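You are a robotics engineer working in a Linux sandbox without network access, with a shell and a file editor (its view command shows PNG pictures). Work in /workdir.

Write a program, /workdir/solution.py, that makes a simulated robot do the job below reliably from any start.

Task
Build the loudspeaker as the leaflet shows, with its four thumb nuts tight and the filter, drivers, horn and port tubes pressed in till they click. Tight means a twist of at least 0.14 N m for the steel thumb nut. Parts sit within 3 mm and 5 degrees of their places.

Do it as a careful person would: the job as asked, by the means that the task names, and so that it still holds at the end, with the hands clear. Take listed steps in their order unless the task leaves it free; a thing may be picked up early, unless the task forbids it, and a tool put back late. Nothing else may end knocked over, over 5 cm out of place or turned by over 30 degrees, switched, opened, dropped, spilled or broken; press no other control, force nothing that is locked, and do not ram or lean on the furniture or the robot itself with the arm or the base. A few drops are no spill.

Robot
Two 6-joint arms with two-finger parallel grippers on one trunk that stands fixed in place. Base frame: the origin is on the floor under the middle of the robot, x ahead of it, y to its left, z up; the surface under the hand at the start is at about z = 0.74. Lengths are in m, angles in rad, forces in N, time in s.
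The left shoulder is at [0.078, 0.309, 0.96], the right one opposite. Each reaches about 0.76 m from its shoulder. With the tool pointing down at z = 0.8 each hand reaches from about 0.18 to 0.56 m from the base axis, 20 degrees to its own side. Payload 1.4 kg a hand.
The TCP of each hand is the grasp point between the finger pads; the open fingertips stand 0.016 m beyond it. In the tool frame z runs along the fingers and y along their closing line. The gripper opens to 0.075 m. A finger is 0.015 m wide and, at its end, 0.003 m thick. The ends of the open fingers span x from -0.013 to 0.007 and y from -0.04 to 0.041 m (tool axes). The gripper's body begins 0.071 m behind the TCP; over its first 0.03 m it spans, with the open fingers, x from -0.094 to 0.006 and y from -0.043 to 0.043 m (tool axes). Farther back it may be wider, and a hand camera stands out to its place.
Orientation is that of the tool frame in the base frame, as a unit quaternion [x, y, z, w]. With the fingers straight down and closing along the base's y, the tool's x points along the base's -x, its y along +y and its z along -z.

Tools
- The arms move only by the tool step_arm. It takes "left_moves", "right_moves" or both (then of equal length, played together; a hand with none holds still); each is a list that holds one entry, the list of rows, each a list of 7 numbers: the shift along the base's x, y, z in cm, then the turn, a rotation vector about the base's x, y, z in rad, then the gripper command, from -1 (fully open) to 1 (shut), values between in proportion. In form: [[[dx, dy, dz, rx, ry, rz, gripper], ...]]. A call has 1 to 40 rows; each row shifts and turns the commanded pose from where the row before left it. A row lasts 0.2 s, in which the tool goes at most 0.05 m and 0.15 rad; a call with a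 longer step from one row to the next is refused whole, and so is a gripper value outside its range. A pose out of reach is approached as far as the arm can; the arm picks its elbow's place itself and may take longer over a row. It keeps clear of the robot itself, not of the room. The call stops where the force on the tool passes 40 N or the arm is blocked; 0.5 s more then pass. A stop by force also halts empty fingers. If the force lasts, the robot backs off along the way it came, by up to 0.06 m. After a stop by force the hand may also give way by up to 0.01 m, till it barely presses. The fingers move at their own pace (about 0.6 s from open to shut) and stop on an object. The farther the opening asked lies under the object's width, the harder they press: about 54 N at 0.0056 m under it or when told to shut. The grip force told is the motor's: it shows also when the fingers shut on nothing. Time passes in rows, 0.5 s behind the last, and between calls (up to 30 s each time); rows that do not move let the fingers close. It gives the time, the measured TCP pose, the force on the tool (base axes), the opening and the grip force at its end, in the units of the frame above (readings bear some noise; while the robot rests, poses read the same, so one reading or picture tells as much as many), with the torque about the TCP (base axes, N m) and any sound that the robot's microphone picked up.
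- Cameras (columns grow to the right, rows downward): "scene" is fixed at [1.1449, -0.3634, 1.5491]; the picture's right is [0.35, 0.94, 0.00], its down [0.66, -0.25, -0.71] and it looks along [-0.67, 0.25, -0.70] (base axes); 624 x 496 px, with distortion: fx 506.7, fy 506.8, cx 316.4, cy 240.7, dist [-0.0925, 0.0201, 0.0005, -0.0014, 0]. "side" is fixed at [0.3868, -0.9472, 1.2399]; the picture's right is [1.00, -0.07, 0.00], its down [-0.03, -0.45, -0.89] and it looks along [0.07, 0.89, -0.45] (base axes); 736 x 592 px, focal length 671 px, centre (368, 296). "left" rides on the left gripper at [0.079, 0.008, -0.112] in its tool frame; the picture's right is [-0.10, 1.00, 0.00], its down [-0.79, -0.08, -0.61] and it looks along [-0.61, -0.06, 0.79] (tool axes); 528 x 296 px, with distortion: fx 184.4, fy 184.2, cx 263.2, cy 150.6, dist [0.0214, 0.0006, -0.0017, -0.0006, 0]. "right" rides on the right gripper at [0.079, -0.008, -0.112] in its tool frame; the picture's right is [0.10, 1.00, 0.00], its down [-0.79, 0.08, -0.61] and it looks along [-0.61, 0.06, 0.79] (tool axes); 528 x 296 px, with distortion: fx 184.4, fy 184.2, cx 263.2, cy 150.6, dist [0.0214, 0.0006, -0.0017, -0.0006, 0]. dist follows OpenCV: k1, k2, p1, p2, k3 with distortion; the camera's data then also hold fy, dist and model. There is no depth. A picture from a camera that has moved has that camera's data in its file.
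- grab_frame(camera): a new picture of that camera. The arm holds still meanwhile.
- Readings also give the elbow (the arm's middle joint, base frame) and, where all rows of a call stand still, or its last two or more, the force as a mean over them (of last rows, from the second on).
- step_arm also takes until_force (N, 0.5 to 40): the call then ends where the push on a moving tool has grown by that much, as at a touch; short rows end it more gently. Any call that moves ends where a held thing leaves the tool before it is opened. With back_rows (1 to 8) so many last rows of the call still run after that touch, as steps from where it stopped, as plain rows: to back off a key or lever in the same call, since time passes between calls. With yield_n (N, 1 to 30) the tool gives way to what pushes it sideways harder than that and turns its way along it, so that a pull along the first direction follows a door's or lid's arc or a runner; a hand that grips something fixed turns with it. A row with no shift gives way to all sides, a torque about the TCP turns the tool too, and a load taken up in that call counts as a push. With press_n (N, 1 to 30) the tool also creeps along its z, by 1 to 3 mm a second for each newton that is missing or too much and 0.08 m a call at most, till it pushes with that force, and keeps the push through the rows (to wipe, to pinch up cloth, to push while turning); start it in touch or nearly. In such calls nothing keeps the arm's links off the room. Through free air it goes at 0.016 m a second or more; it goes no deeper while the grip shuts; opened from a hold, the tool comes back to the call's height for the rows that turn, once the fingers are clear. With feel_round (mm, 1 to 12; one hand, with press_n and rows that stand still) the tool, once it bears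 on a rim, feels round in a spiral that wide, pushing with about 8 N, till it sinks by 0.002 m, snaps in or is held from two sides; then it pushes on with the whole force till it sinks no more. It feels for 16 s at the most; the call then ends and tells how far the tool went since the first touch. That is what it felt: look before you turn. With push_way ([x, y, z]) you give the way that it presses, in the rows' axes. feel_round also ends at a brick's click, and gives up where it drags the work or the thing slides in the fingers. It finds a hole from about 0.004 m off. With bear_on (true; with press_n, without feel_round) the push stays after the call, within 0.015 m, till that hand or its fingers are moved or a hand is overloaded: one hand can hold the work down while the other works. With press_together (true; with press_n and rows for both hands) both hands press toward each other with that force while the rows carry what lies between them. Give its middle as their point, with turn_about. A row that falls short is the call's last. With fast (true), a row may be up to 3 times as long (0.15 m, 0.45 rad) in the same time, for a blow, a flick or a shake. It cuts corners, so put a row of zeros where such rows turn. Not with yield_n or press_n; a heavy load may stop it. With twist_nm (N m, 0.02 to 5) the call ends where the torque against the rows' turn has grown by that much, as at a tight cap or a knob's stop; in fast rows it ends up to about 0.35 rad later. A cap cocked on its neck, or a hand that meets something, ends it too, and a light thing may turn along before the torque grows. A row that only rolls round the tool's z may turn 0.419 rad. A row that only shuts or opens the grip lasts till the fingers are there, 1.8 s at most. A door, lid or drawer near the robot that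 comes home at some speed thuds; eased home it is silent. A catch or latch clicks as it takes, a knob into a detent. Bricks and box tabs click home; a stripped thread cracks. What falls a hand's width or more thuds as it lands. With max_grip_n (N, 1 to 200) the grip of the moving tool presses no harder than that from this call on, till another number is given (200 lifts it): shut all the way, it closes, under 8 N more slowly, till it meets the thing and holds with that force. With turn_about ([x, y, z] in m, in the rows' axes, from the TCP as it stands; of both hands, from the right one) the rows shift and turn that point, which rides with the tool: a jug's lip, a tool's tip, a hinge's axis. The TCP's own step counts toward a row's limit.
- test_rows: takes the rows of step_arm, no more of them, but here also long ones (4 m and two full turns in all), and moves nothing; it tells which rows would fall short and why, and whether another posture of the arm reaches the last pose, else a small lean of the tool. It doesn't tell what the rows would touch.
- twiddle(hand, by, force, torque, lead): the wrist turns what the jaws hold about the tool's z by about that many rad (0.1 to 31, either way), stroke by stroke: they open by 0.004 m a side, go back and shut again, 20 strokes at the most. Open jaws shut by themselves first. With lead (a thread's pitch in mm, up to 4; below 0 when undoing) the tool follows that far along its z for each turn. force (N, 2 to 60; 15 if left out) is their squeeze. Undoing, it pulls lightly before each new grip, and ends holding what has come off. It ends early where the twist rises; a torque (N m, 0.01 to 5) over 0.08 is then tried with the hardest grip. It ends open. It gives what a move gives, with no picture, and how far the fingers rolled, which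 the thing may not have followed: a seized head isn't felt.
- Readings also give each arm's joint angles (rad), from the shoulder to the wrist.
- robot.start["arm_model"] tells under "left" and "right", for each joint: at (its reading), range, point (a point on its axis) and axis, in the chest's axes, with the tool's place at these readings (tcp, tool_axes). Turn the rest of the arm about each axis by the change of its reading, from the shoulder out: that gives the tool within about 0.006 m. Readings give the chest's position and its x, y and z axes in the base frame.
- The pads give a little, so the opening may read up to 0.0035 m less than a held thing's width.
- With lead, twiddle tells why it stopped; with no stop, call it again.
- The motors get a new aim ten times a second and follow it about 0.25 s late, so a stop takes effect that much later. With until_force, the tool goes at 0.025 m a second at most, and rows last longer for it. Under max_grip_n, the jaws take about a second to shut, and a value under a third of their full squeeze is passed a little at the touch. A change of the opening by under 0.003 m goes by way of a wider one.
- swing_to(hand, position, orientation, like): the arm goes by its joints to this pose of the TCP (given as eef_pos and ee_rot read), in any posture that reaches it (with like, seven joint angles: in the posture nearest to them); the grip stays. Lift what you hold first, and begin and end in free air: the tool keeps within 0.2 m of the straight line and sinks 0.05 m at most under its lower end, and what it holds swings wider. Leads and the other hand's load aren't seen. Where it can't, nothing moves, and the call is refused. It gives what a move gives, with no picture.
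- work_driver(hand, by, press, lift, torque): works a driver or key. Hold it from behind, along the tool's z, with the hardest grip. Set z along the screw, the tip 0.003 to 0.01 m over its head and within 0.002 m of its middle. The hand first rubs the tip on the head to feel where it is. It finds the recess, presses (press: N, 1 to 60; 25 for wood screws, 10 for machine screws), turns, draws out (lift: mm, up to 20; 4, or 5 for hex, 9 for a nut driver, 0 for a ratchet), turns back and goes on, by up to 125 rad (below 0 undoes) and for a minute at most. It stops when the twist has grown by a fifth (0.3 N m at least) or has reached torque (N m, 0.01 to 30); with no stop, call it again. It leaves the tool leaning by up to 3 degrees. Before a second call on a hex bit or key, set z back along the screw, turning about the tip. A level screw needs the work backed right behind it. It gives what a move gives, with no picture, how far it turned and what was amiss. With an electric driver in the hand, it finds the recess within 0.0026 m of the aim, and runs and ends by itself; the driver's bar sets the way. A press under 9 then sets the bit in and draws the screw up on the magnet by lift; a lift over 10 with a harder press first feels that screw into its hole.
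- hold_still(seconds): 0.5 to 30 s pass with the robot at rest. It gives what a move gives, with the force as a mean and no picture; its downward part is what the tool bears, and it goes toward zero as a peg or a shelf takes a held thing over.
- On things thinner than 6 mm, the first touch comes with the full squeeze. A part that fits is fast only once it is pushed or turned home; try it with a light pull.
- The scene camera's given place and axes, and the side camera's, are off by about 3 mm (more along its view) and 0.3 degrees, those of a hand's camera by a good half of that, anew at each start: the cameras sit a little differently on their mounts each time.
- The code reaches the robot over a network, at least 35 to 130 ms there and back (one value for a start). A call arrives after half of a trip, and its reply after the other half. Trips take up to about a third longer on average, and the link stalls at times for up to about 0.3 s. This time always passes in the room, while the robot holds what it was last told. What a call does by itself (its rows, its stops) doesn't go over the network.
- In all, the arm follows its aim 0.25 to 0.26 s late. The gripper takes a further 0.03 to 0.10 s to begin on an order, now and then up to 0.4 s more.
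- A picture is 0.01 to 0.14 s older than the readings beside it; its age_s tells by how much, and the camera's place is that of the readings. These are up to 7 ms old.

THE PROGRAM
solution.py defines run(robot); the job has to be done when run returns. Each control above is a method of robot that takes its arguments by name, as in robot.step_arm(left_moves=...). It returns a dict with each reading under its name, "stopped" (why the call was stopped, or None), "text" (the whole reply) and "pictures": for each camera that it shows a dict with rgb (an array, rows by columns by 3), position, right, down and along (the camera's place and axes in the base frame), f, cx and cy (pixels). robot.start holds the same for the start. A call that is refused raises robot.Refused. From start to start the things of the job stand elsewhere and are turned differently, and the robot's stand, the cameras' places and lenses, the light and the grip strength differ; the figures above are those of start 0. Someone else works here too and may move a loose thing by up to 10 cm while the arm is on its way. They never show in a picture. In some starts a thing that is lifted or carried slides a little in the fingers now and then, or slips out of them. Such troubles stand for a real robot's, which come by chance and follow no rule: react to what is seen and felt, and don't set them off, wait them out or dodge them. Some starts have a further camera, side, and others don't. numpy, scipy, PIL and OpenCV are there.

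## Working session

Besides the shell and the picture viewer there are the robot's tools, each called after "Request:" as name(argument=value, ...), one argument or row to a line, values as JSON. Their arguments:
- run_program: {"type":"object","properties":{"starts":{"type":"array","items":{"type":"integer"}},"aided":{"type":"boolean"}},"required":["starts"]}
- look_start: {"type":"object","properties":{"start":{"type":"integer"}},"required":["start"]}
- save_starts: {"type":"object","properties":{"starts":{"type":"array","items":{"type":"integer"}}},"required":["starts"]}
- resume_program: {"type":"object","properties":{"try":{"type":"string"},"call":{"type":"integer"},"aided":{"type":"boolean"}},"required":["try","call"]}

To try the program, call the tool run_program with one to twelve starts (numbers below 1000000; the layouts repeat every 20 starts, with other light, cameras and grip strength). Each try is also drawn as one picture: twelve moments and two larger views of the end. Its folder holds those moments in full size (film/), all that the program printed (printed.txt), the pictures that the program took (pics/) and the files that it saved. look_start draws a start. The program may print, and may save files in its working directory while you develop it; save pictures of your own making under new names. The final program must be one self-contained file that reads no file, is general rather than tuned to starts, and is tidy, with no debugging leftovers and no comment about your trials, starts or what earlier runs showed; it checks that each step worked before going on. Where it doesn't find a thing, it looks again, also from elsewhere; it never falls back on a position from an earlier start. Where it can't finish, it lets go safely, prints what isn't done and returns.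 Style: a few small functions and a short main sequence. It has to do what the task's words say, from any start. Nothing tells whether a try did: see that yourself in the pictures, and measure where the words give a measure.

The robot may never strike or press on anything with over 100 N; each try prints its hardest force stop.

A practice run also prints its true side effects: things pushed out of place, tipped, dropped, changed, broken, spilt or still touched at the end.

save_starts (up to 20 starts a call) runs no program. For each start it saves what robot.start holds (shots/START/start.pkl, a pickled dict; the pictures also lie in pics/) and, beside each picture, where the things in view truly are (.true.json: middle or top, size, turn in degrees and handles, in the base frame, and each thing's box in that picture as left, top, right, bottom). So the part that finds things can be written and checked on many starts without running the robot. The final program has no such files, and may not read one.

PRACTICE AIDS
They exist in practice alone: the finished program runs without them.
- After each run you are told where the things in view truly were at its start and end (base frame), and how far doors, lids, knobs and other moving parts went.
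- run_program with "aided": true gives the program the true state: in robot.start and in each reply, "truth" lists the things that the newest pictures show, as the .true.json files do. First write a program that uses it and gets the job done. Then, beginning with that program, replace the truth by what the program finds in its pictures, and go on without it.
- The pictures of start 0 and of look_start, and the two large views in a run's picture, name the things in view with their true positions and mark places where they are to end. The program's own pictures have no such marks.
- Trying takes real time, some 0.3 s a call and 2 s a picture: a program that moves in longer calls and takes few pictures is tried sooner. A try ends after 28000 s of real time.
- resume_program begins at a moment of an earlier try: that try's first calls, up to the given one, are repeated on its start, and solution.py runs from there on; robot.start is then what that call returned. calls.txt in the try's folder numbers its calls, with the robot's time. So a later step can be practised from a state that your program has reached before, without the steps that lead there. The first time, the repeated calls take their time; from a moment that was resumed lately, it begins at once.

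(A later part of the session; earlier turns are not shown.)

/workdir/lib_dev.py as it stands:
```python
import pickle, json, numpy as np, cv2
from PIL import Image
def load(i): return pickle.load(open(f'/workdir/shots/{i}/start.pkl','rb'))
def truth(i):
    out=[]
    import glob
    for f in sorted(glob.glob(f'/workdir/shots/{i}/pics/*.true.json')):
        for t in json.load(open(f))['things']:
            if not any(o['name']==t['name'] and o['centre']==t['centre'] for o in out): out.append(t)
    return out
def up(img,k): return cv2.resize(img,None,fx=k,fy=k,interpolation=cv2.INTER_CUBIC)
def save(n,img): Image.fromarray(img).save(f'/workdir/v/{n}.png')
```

```bash
cd /workdir; python3 -c "
from lib_dev import *
L=pickle.load(open('runs/002_start0/log.pkl','rb'))
save('a',np.vstack([up(L[i][1]['rgb'],3) for i in (0,2)]))
save('b',np.vstack([up(L[i][1]['rgb'],3) for i in (4,5)]))
print(L[0][1].keys(), [t['name'] for t in L[5][3]])
"
```

```text
dict_keys(['position', 'right', 'down', 'along', 'f', 'cx', 'cy', 'fy', 'dist', 'model', 'age_s', 'rgb']) ['plywood speaker cabinet', 'plywood brace', 'felt pad', 'plywood brace', 'felt pad', 'speaker baffle', 'filter module', 'steel thumb nut', 'steel thumb nut', 'steel thumb nut', 'steel thumb nut', 'cone driver', 'cone driver', 'cone driver', 'cone driver', 'treble horn']
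```

View /workdir/v/a.png

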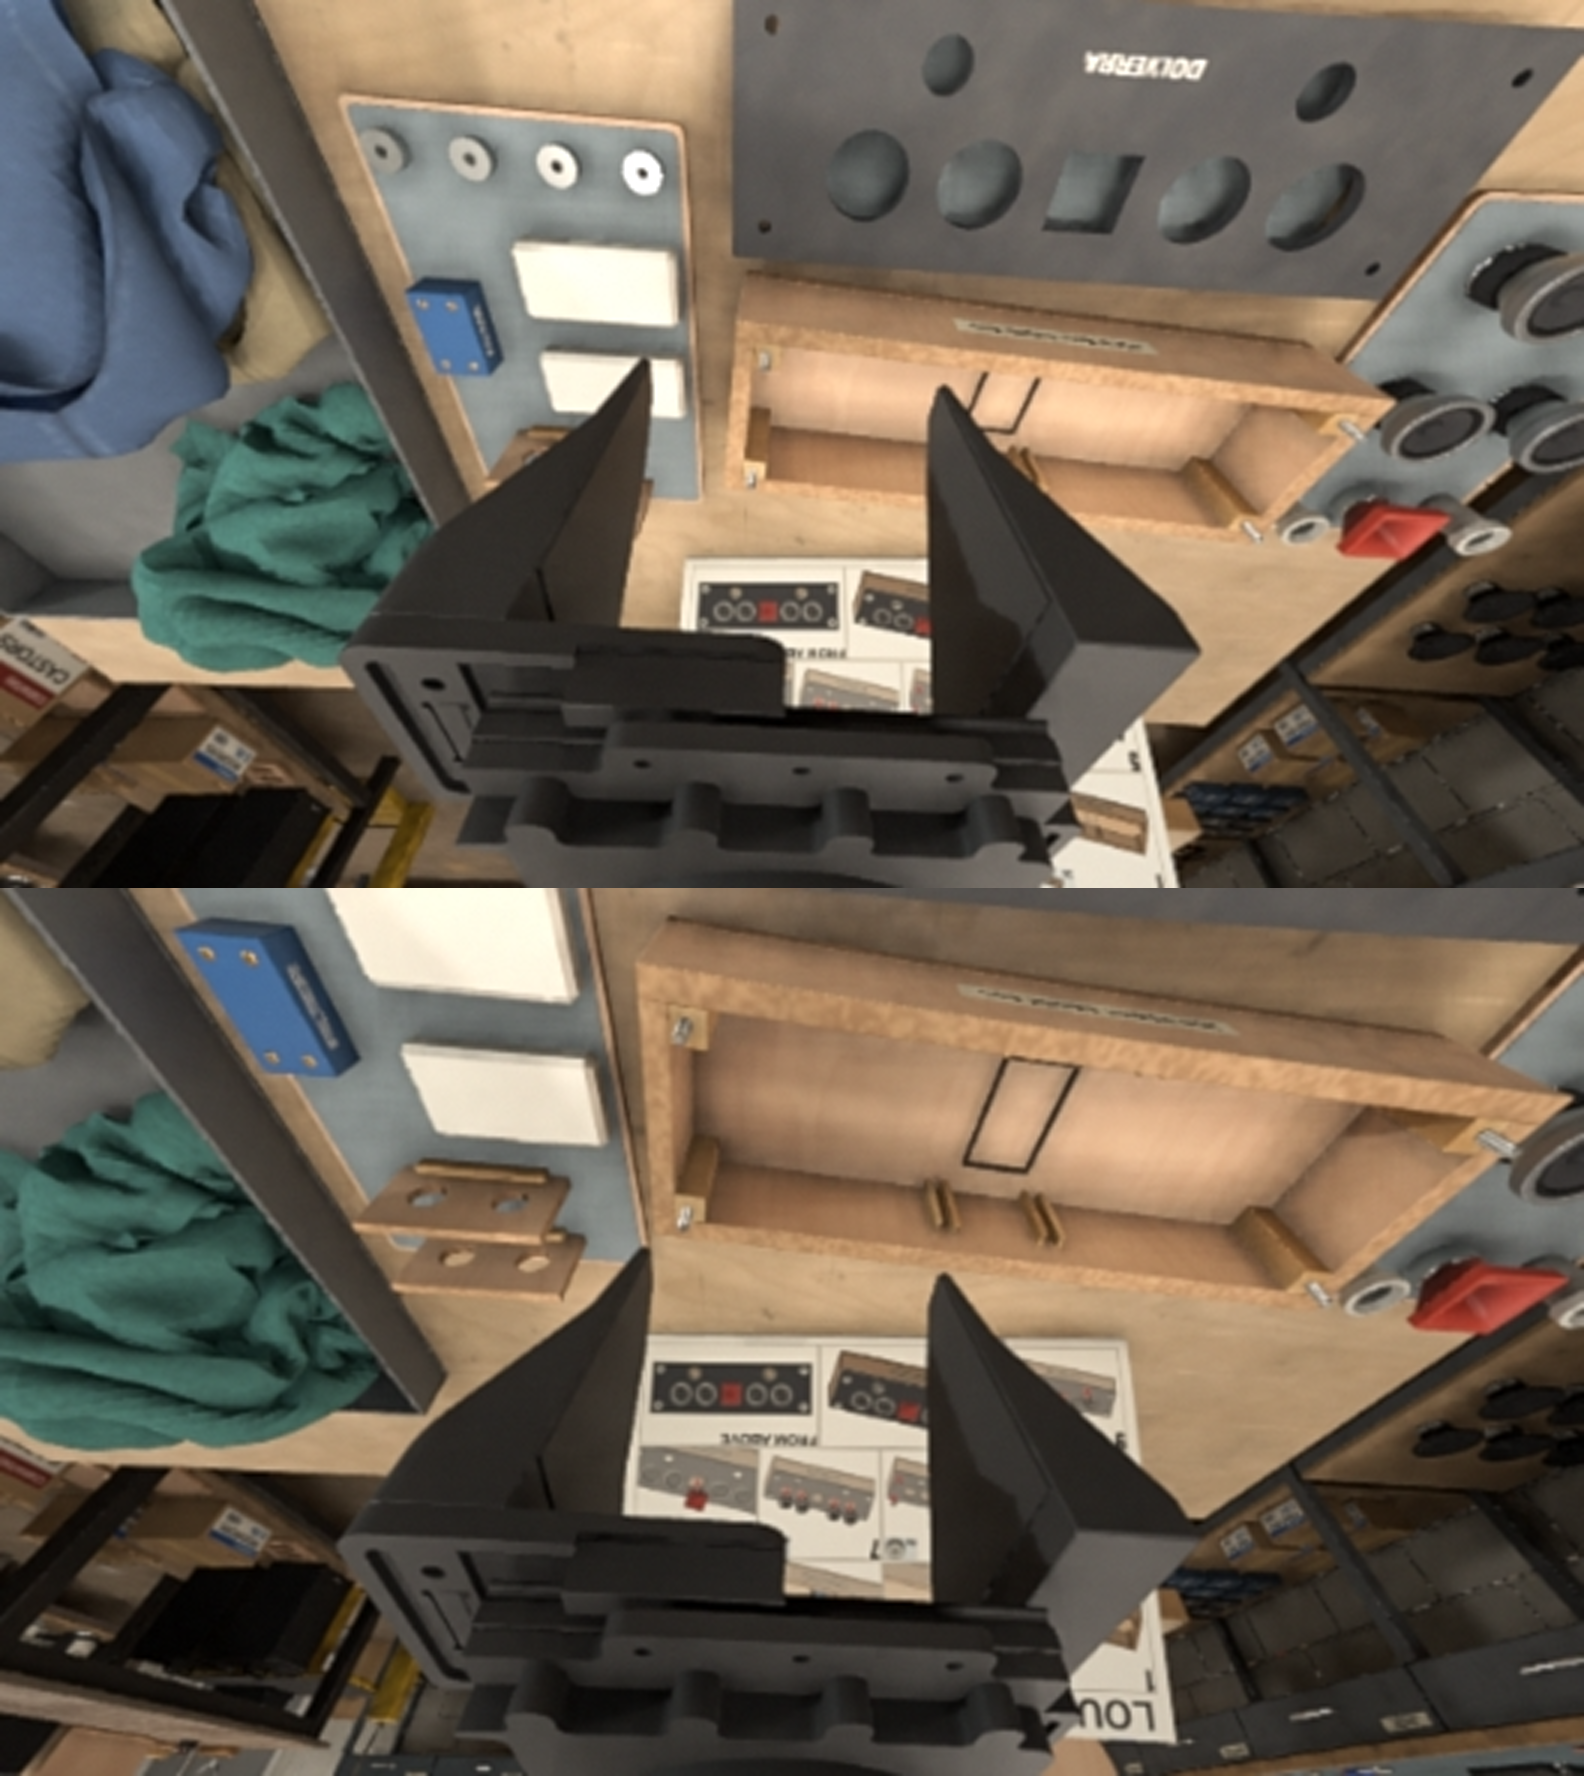

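View /workdir/v/b.png

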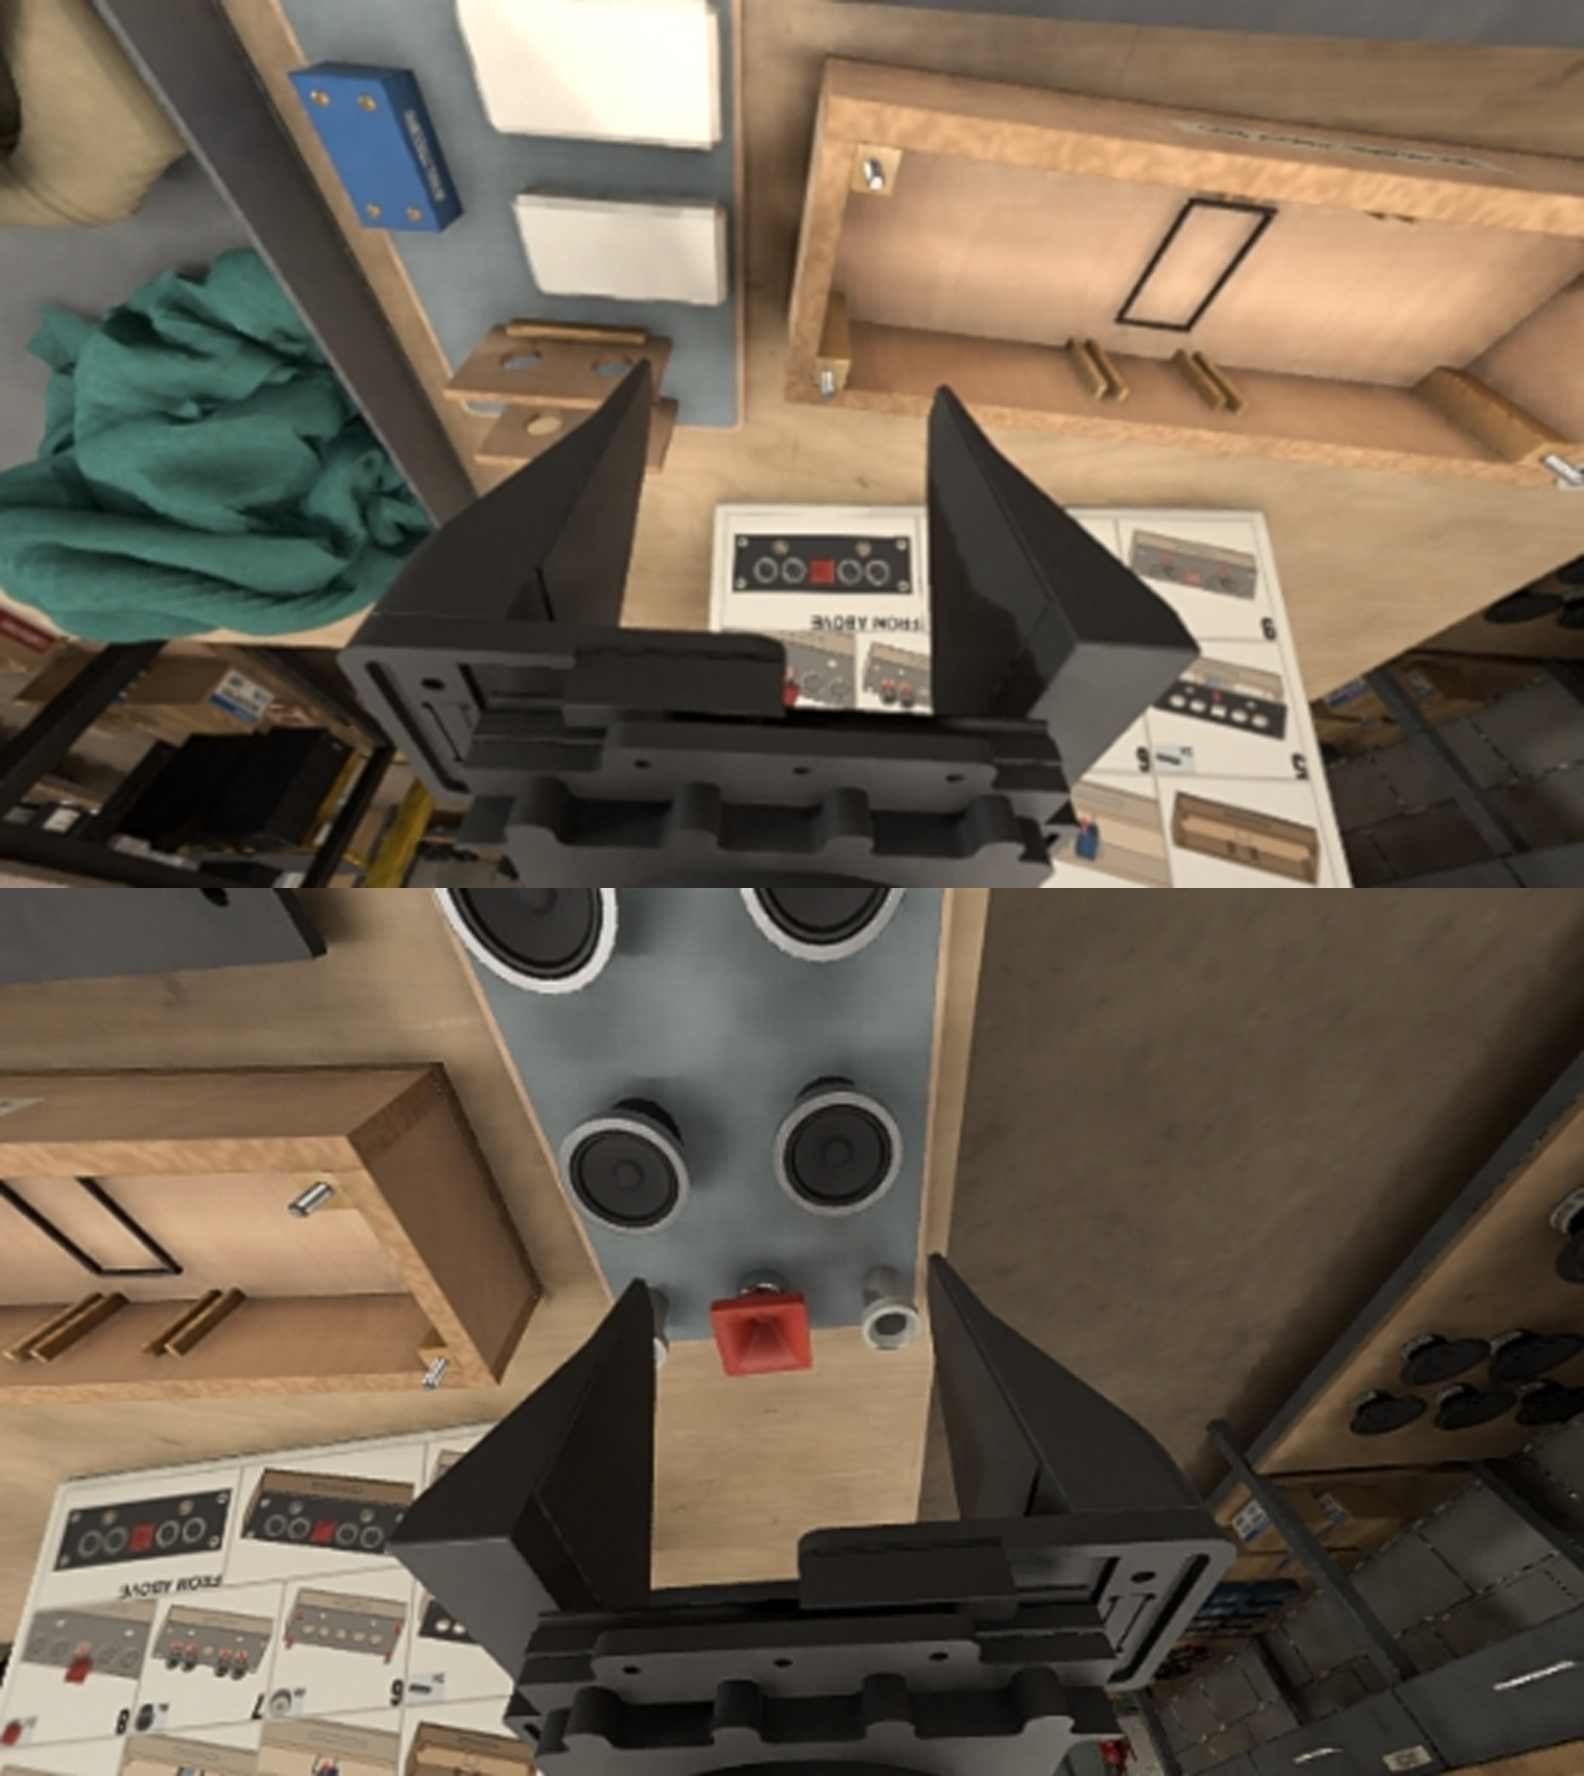

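```bash
cd /workdir; cat > kin.py <<'E'
import numpy as np
from scipy.spatial.transform import Rotation as Rot
def rv(w): return Rot.from_rotvec(w).as_matrix()
class Kin:
    def __init__(s,start,side):
        m=start['arm_model'][side]; keep=[0,1,3,4,5,6]
        c=np.array(start['chest position'])
        s.at=np.array(m['at'])[keep]; s.rng=np.array(m['range'])[keep]
        s.pt=np.array(m['point'])[keep]+c; s.ax=np.array(m['axis'])[keep]; s.ax/=np.linalg.norm(s.ax,axis=1)[:,None]
        s.T0=np.eye(4); s.T0[:3,3]=np.array(m['tcp'])+c; s.T0[:3,:3]=Rot.from_matrix(np.array(m['tool_axes']).T).as_matrix()
    def fk(s,q,full=False):
        R=np.eye(3); t=np.zeros(3); P=[];A=[]
        for i in range(6):
            P.append(R@s.pt[i]+t); A.append(R@s.ax[i])
            Ri=rv(s.ax[i]*(q[i]-s.at[i])); t=R@(s.pt[i]-Ri@s.pt[i])+t; R=R@Ri
        T=np.eye(4); T[:3,:3]=R@s.T0[:3,:3]; T[:3,3]=R@s.T0[:3,3]+t
        return (T,np.array(P),np.array(A)) if full else T
    def jac(s,q):
        T,P,A=s.fk(q,True)
        return T,np.vstack([np.cross(A,T[:3,3]-P).T,A.T])
    def ik(s,T,q=None):
        q=np.array([0,0.8,1.0,1.0,1.57,0]) if q is None else q.copy()
        for _ in range(60):
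            F,J=s.jac(q)
            e=np.r_[T[:3,3]-F[:3,3],Rot.from_matrix(T[:3,:3]@F[:3,:3].T).as_rotvec()]
            if np.abs(e).max()<1e-5: return q,True
            d=np.linalg.solve(J.T@J+1e-5*np.eye(6),J.T@e); d*=min(1,0.4/np.abs(d).max())
            q=q+d; q[2]=max(q[2],0.25)
        return q,False
    def margin(s,q): return np.minimum(q-s.rng[:,0],s.rng[:,1]-q)
def tool(p,yaw=0,lean=0):
    T=np.eye(4); T[:3,3]=p
    T[:3,:3]=rv([0,0,yaw])@rv([0,-lean,0])@np.diag([-1.,1,-1]); return T
E
python3 -c "
from lib_dev import *; from kin import *
np.set_printoptions(precision=4,suppress=True,linewidth=150)
s=load(0); L=pickle.load(open('runs/002_start0/log.pkl','rb'))
for h in ('left','right'):
  K=Kin(s,h)
  for l in L[:7:2]:
    r=l[2]; q=np.array(r[h+'_joint angles'])[[0,1,3,4,5,6]]; T=K.fk(q)
    print(h,(T[:3,3]-r[h+'_eef_pos'])*1000, Rot.from_matrix(T[:3,:3]@Rot.from_quat(r[h+'_ee_rot']).as_matrix().T).as_rotvec())
  for i in (0,5,12):
    K=Kin(load(i),h); T,P,A=K.fk(np.array([0,0,np.pi/2,np.pi/2,np.pi/2,0]),True); print(T[:3,3],P.ravel())
K=Kin(s,'right')
for z in (0.76,0.8,0.85,0.9,0.95):
  row=[]
  for lean in (0,10,20,30,40,50,60):
    best=0
    for x in np.arange(0.3,0.85,0.005):
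      q,ok=K.ik(tool([x,-0.3,z],0,np.radians(lean)))
      if ok and K.margin(q).min()>0.03 and q[2]>0.4: best=x-0.06
    row.append(round(best,3))
  print(z,row)
"
```

```text
left [-0.1304 -0.2812  0.055 ] [-0.0011  0.0016 -0.001 ]
left [-0.1304 -0.2812  0.055 ] [-0.0011  0.0016 -0.001 ]
left [-0.1304 -0.1812  0.055 ] [-0.0011  0.0016 -0.001 ]
left [ 0.1227 -0.4091 -0.3376] [ 0.0002  0.0022 -0.002 ]
[0.2811 0.3    1.0438] [0.0601 0.3    0.9192 0.0801 0.2999 0.9601 0.0801 0.3    1.2241 0.3251 0.2999 1.2842 0.3646 0.3    1.2102 0.3251 0.3    1.1748]
[0.2811 0.3001 1.0439] [0.0601 0.3    0.9193 0.0801 0.2999 0.9602 0.0801 0.3    1.2242 0.3251 0.3    1.2842 0.3646 0.3    1.2102 0.3251 0.3    1.1749]
[0.2811 0.3003 1.0438] [0.0601 0.3003 0.9192 0.0801 0.3003 0.9601 0.0801 0.3003 1.2242 0.3252 0.3003 1.2842 0.3646 0.3003 1.2101 0.3251 0.3004 1.1748]
right [-0.1855 -0.1812  0.528 ] [-0.0012  0.0014  0.0001]
right [ 0.3697 -0.2752  0.2955] [ 0.0005 -0.0004 -0.0014]
right [ 0.1713 -0.1885  0.0419] [-0.     -0.     -0.0005]
right [ 0.2032  0.0127 -0.1881] [-0.0001  0.001  -0.0005]
[ 0.2811 -0.3     1.0438] [ 0.0601 -0.3     0.9192  0.0801 -0.2999  0.9601  0.0801 -0.3     1.2241  0.3251 -0.3     1.2841  0.3646 -0.3     1.2101  0.3251 -0.3     1.1748]
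[ 0.2811 -0.3     1.0439] [ 0.0601 -0.3     0.9193  0.08   -0.3     0.9602  0.0801 -0.3     1.2242  0.3251 -0.3     1.2842  0.3646 -0.3001  1.2102  0.3251 -0.3     1.1749]
[ 0.2811 -0.2997  1.0438] [ 0.0601 -0.2997  0.9192  0.0801 -0.2997  0.9601  0.0801 -0.2997  1.2241  0.3251 -0.2997  1.2841  0.3647 -0.2997  1.2101  0.3251 -0.2997  1.1748]
0.76 [np.float64(0.485), np.float64(0.53), np.float64(0.57), np.float64(0.615), np.float64(0.655), np.float64(0.69), np.float64(0.715)]
0.8 [np.float64(0.48), np.float64(0.525), np.float64(0.565), np.float64(0.61), np.float64(0.65), np.float64(0.685), np.float64(0.72)]
0.85 [np.float64(0.47), np.float64(0.515), np.float64(0.555), np.float64(0.6), np.float64(0.645), np.float64(0.68), np.float64(0.715)]
0.9 [np.float64(0.45), np.float64(0.495), np.float64(0.54), np.float64(0.585), np.float64(0.63), np.float64(0.67), np.float64(0.71)]
0.95 [np.float64(0.41), np.float64(0.47), np.float64(0.52), np.float64(0.565), np.float64(0.61), np.float64(0.655), np.float64(0.695)]
```

```bash
cd /workdir; cat > rec.py <<'E'
import numpy as np, pickle, time
from kin import *
KEEP=[0,1,3,4,5,6]
class Rec:
    def __init__(s,robot):
        s.r=robot; s.log=[]; s.last=robot.start
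        s.K={h:Kin(robot.start,h) for h in ('left','right')}
        s.cmd={h:s.pose(h) for h in s.K}; s.g={h:-1 for h in s.K}
        s.log.append(('start',{},robot.start))
    def pose(s,h):
        T=np.eye(4); T[:3,3]=s.last[h+'_eef_pos']; T[:3,:3]=Rot.from_quat(s.last[h+'_ee_rot']).as_matrix(); return T
    def q(s,h): return np.array(s.last[h+'_joint angles'])[KEEP]
    def call(s,name,**k):
        t=time.time(); r=getattr(s.r,name)(**k)
        if 'clock' in r: s.last=r
        s.log.append((name,k,dict(r,real=time.time()-t,cmd={h:c.copy() for h,c in s.cmd.items()})))
        if r['stopped'] or 'out of reach' in r['text']: print('!!',name,r['stopped'],[l for l in r['text'].split('\n') if 'reach' in l])
        return r
    def rows(s,h,Ts):
        out=[]
        for T in Ts:
            C=s.cmd[h]
            out.append([float(v) for v in np.r_[(T[:3,3]-C[:3,3])*100,Rot.from_matrix(T[:3,:3]@C[:3,:3].T).as_rotvec(),s.g[h]]]); s.cmd[h]=T
        return out
    def play(s,h,Ts,**k):
        for i in range(0,len(Ts),40): r=s.call('step_arm',**{h+'_moves':[s.rows(h,Ts[i:i+40])]},**k)
        return r
    def line(s,A,B,step=0.035,turn=0.12):
        d=B[:3,3]-A[:3,3]; w=Rot.from_matrix(B[:3,:3]@A[:3,:3].T).as_rotvec()
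        n=int(max(np.linalg.norm(d)/step,np.linalg.norm(w)/turn))+1; out=[]
        for i in range(1,n+1):
            T=np.eye(4); T[:3,3]=A[:3,3]+d*i/n; T[:3,:3]=rv(w*i/n)@A[:3,:3]; out.append(T)
        return out
    def go(s,h,T,still=1,**k):
        K=s.K[h]; q0,_=K.ik(s.cmd[h],s.q(h)); q1,ok=K.ik(T)
        if not ok or K.margin(q1).min()<0.02: print('UNREACHABLE',h,T[:3,3],q1); return None
        Ts=s.line(s.cmd[h],T); q=q0; good=True
        for X in Ts:
            q,ok=K.ik(X,q); good&=ok and K.margin(q).min()>0.005
        if not good:
            n=len(Ts)*3//2+1; Ts=[K.fk(q0+(q1-q0)*i/n) for i in range(1,n+1)]
        return s.play(h,Ts+[Ts[-1]]*still,**k)
    def pic(s,c):
        r=s.call('grab_frame',camera=c); s.log[-1][2]['state']=s.last; return r['pictures'][c]
    def save(s): pickle.dump(s.log,open('log.pkl','wb'))
E
cat > solution.py <<'E'
import sys; sys.path.insert(0,'/workdir')
from rec import *
np.set_printoptions(precision=4,suppress=True,linewidth=170)
def run(robot):
    R=Rec(robot); rad=np.radians
    def rep(h,tag=''):
        K=R.K[h]; qc,_=K.ik(R.cmd[h],R.q(h)); M=R.pose(h)
        print(tag,'t=%.1f'%R.last['clock'],'dp',(M[:3,3]-R.cmd[h][:3,3])*1000,'dq',(R.q(h)-qc)*1000,'F',R.last[h+'_contact_force'],'real %.1f'%R.log[-1][2]['real'])
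    h='right'
    R.go(h,tool([0.5,-0.25,0.93],0,rad(20))); rep(h)
    for i in range(3): R.play(h,[R.cmd[h]]); rep(h,'zero')
    for ax in range(3):
      for sg in (1,-1):
        for i in range(6):
            T=R.cmd[h].copy(); T[ax,3]+=0.0015*sg; R.play(h,[T]); rep(h,f'ax{ax}{sg:+d}')
    V=[([0.6,-0.15,0.98],20,60),([0.66,-0.2,0.95],10,65),([0.66,-0.12,1.03],15,70),([0.55,-0.08,0.90],25,30),([0.55,-0.08,0.86],0,30),([0.57,-0.2,0.88],10,25),([0.5,-0.2,0.88],60,15),
       ([0.45,-0.1,0.88],0,15),([0.42,-0.08,0.84],0,10),([0.42,-0.2,0.84],40,10),([0.42,-0.4,0.85],0,5),([0.52,-0.4,0.85],0,20),([0.62,-0.4,0.87],0,35),([0.55,-0.4,0.87],-70,10),([0.55,-0.4,0.87],70,10),([0.4,-0.35,0.95],0,10)]
    for p,y,l in V:
        if R.go(h,tool(p,rad(y),rad(l))): rep(h,'view'); R.pic(h)
    h='left'
    V=[([0.5,0.25,0.9],0,20),([0.58,0.25,0.87],0,30),([0.65,0.25,0.85],0,45),([0.5,0.25,0.85],0,30),([0.55,0.08,0.88],-25,30),([0.55,-0.02,0.9],-30,45),([0.64,0.05,0.98],-20,62),([0.68,0.08,1.0],-25,68),([0.5,0.1,0.88],-70,15),([0.42,0.05,0.85],-20,15),([0.4,0.3,0.95],0,10)]
    for p,y,l in V:
        if R.go(h,tool(p,rad(y),rad(l))): rep(h,'view'); R.pic(h)
    R.pic('scene'); R.pic('side')
    R.save()
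E
```

```text
(no output)
```

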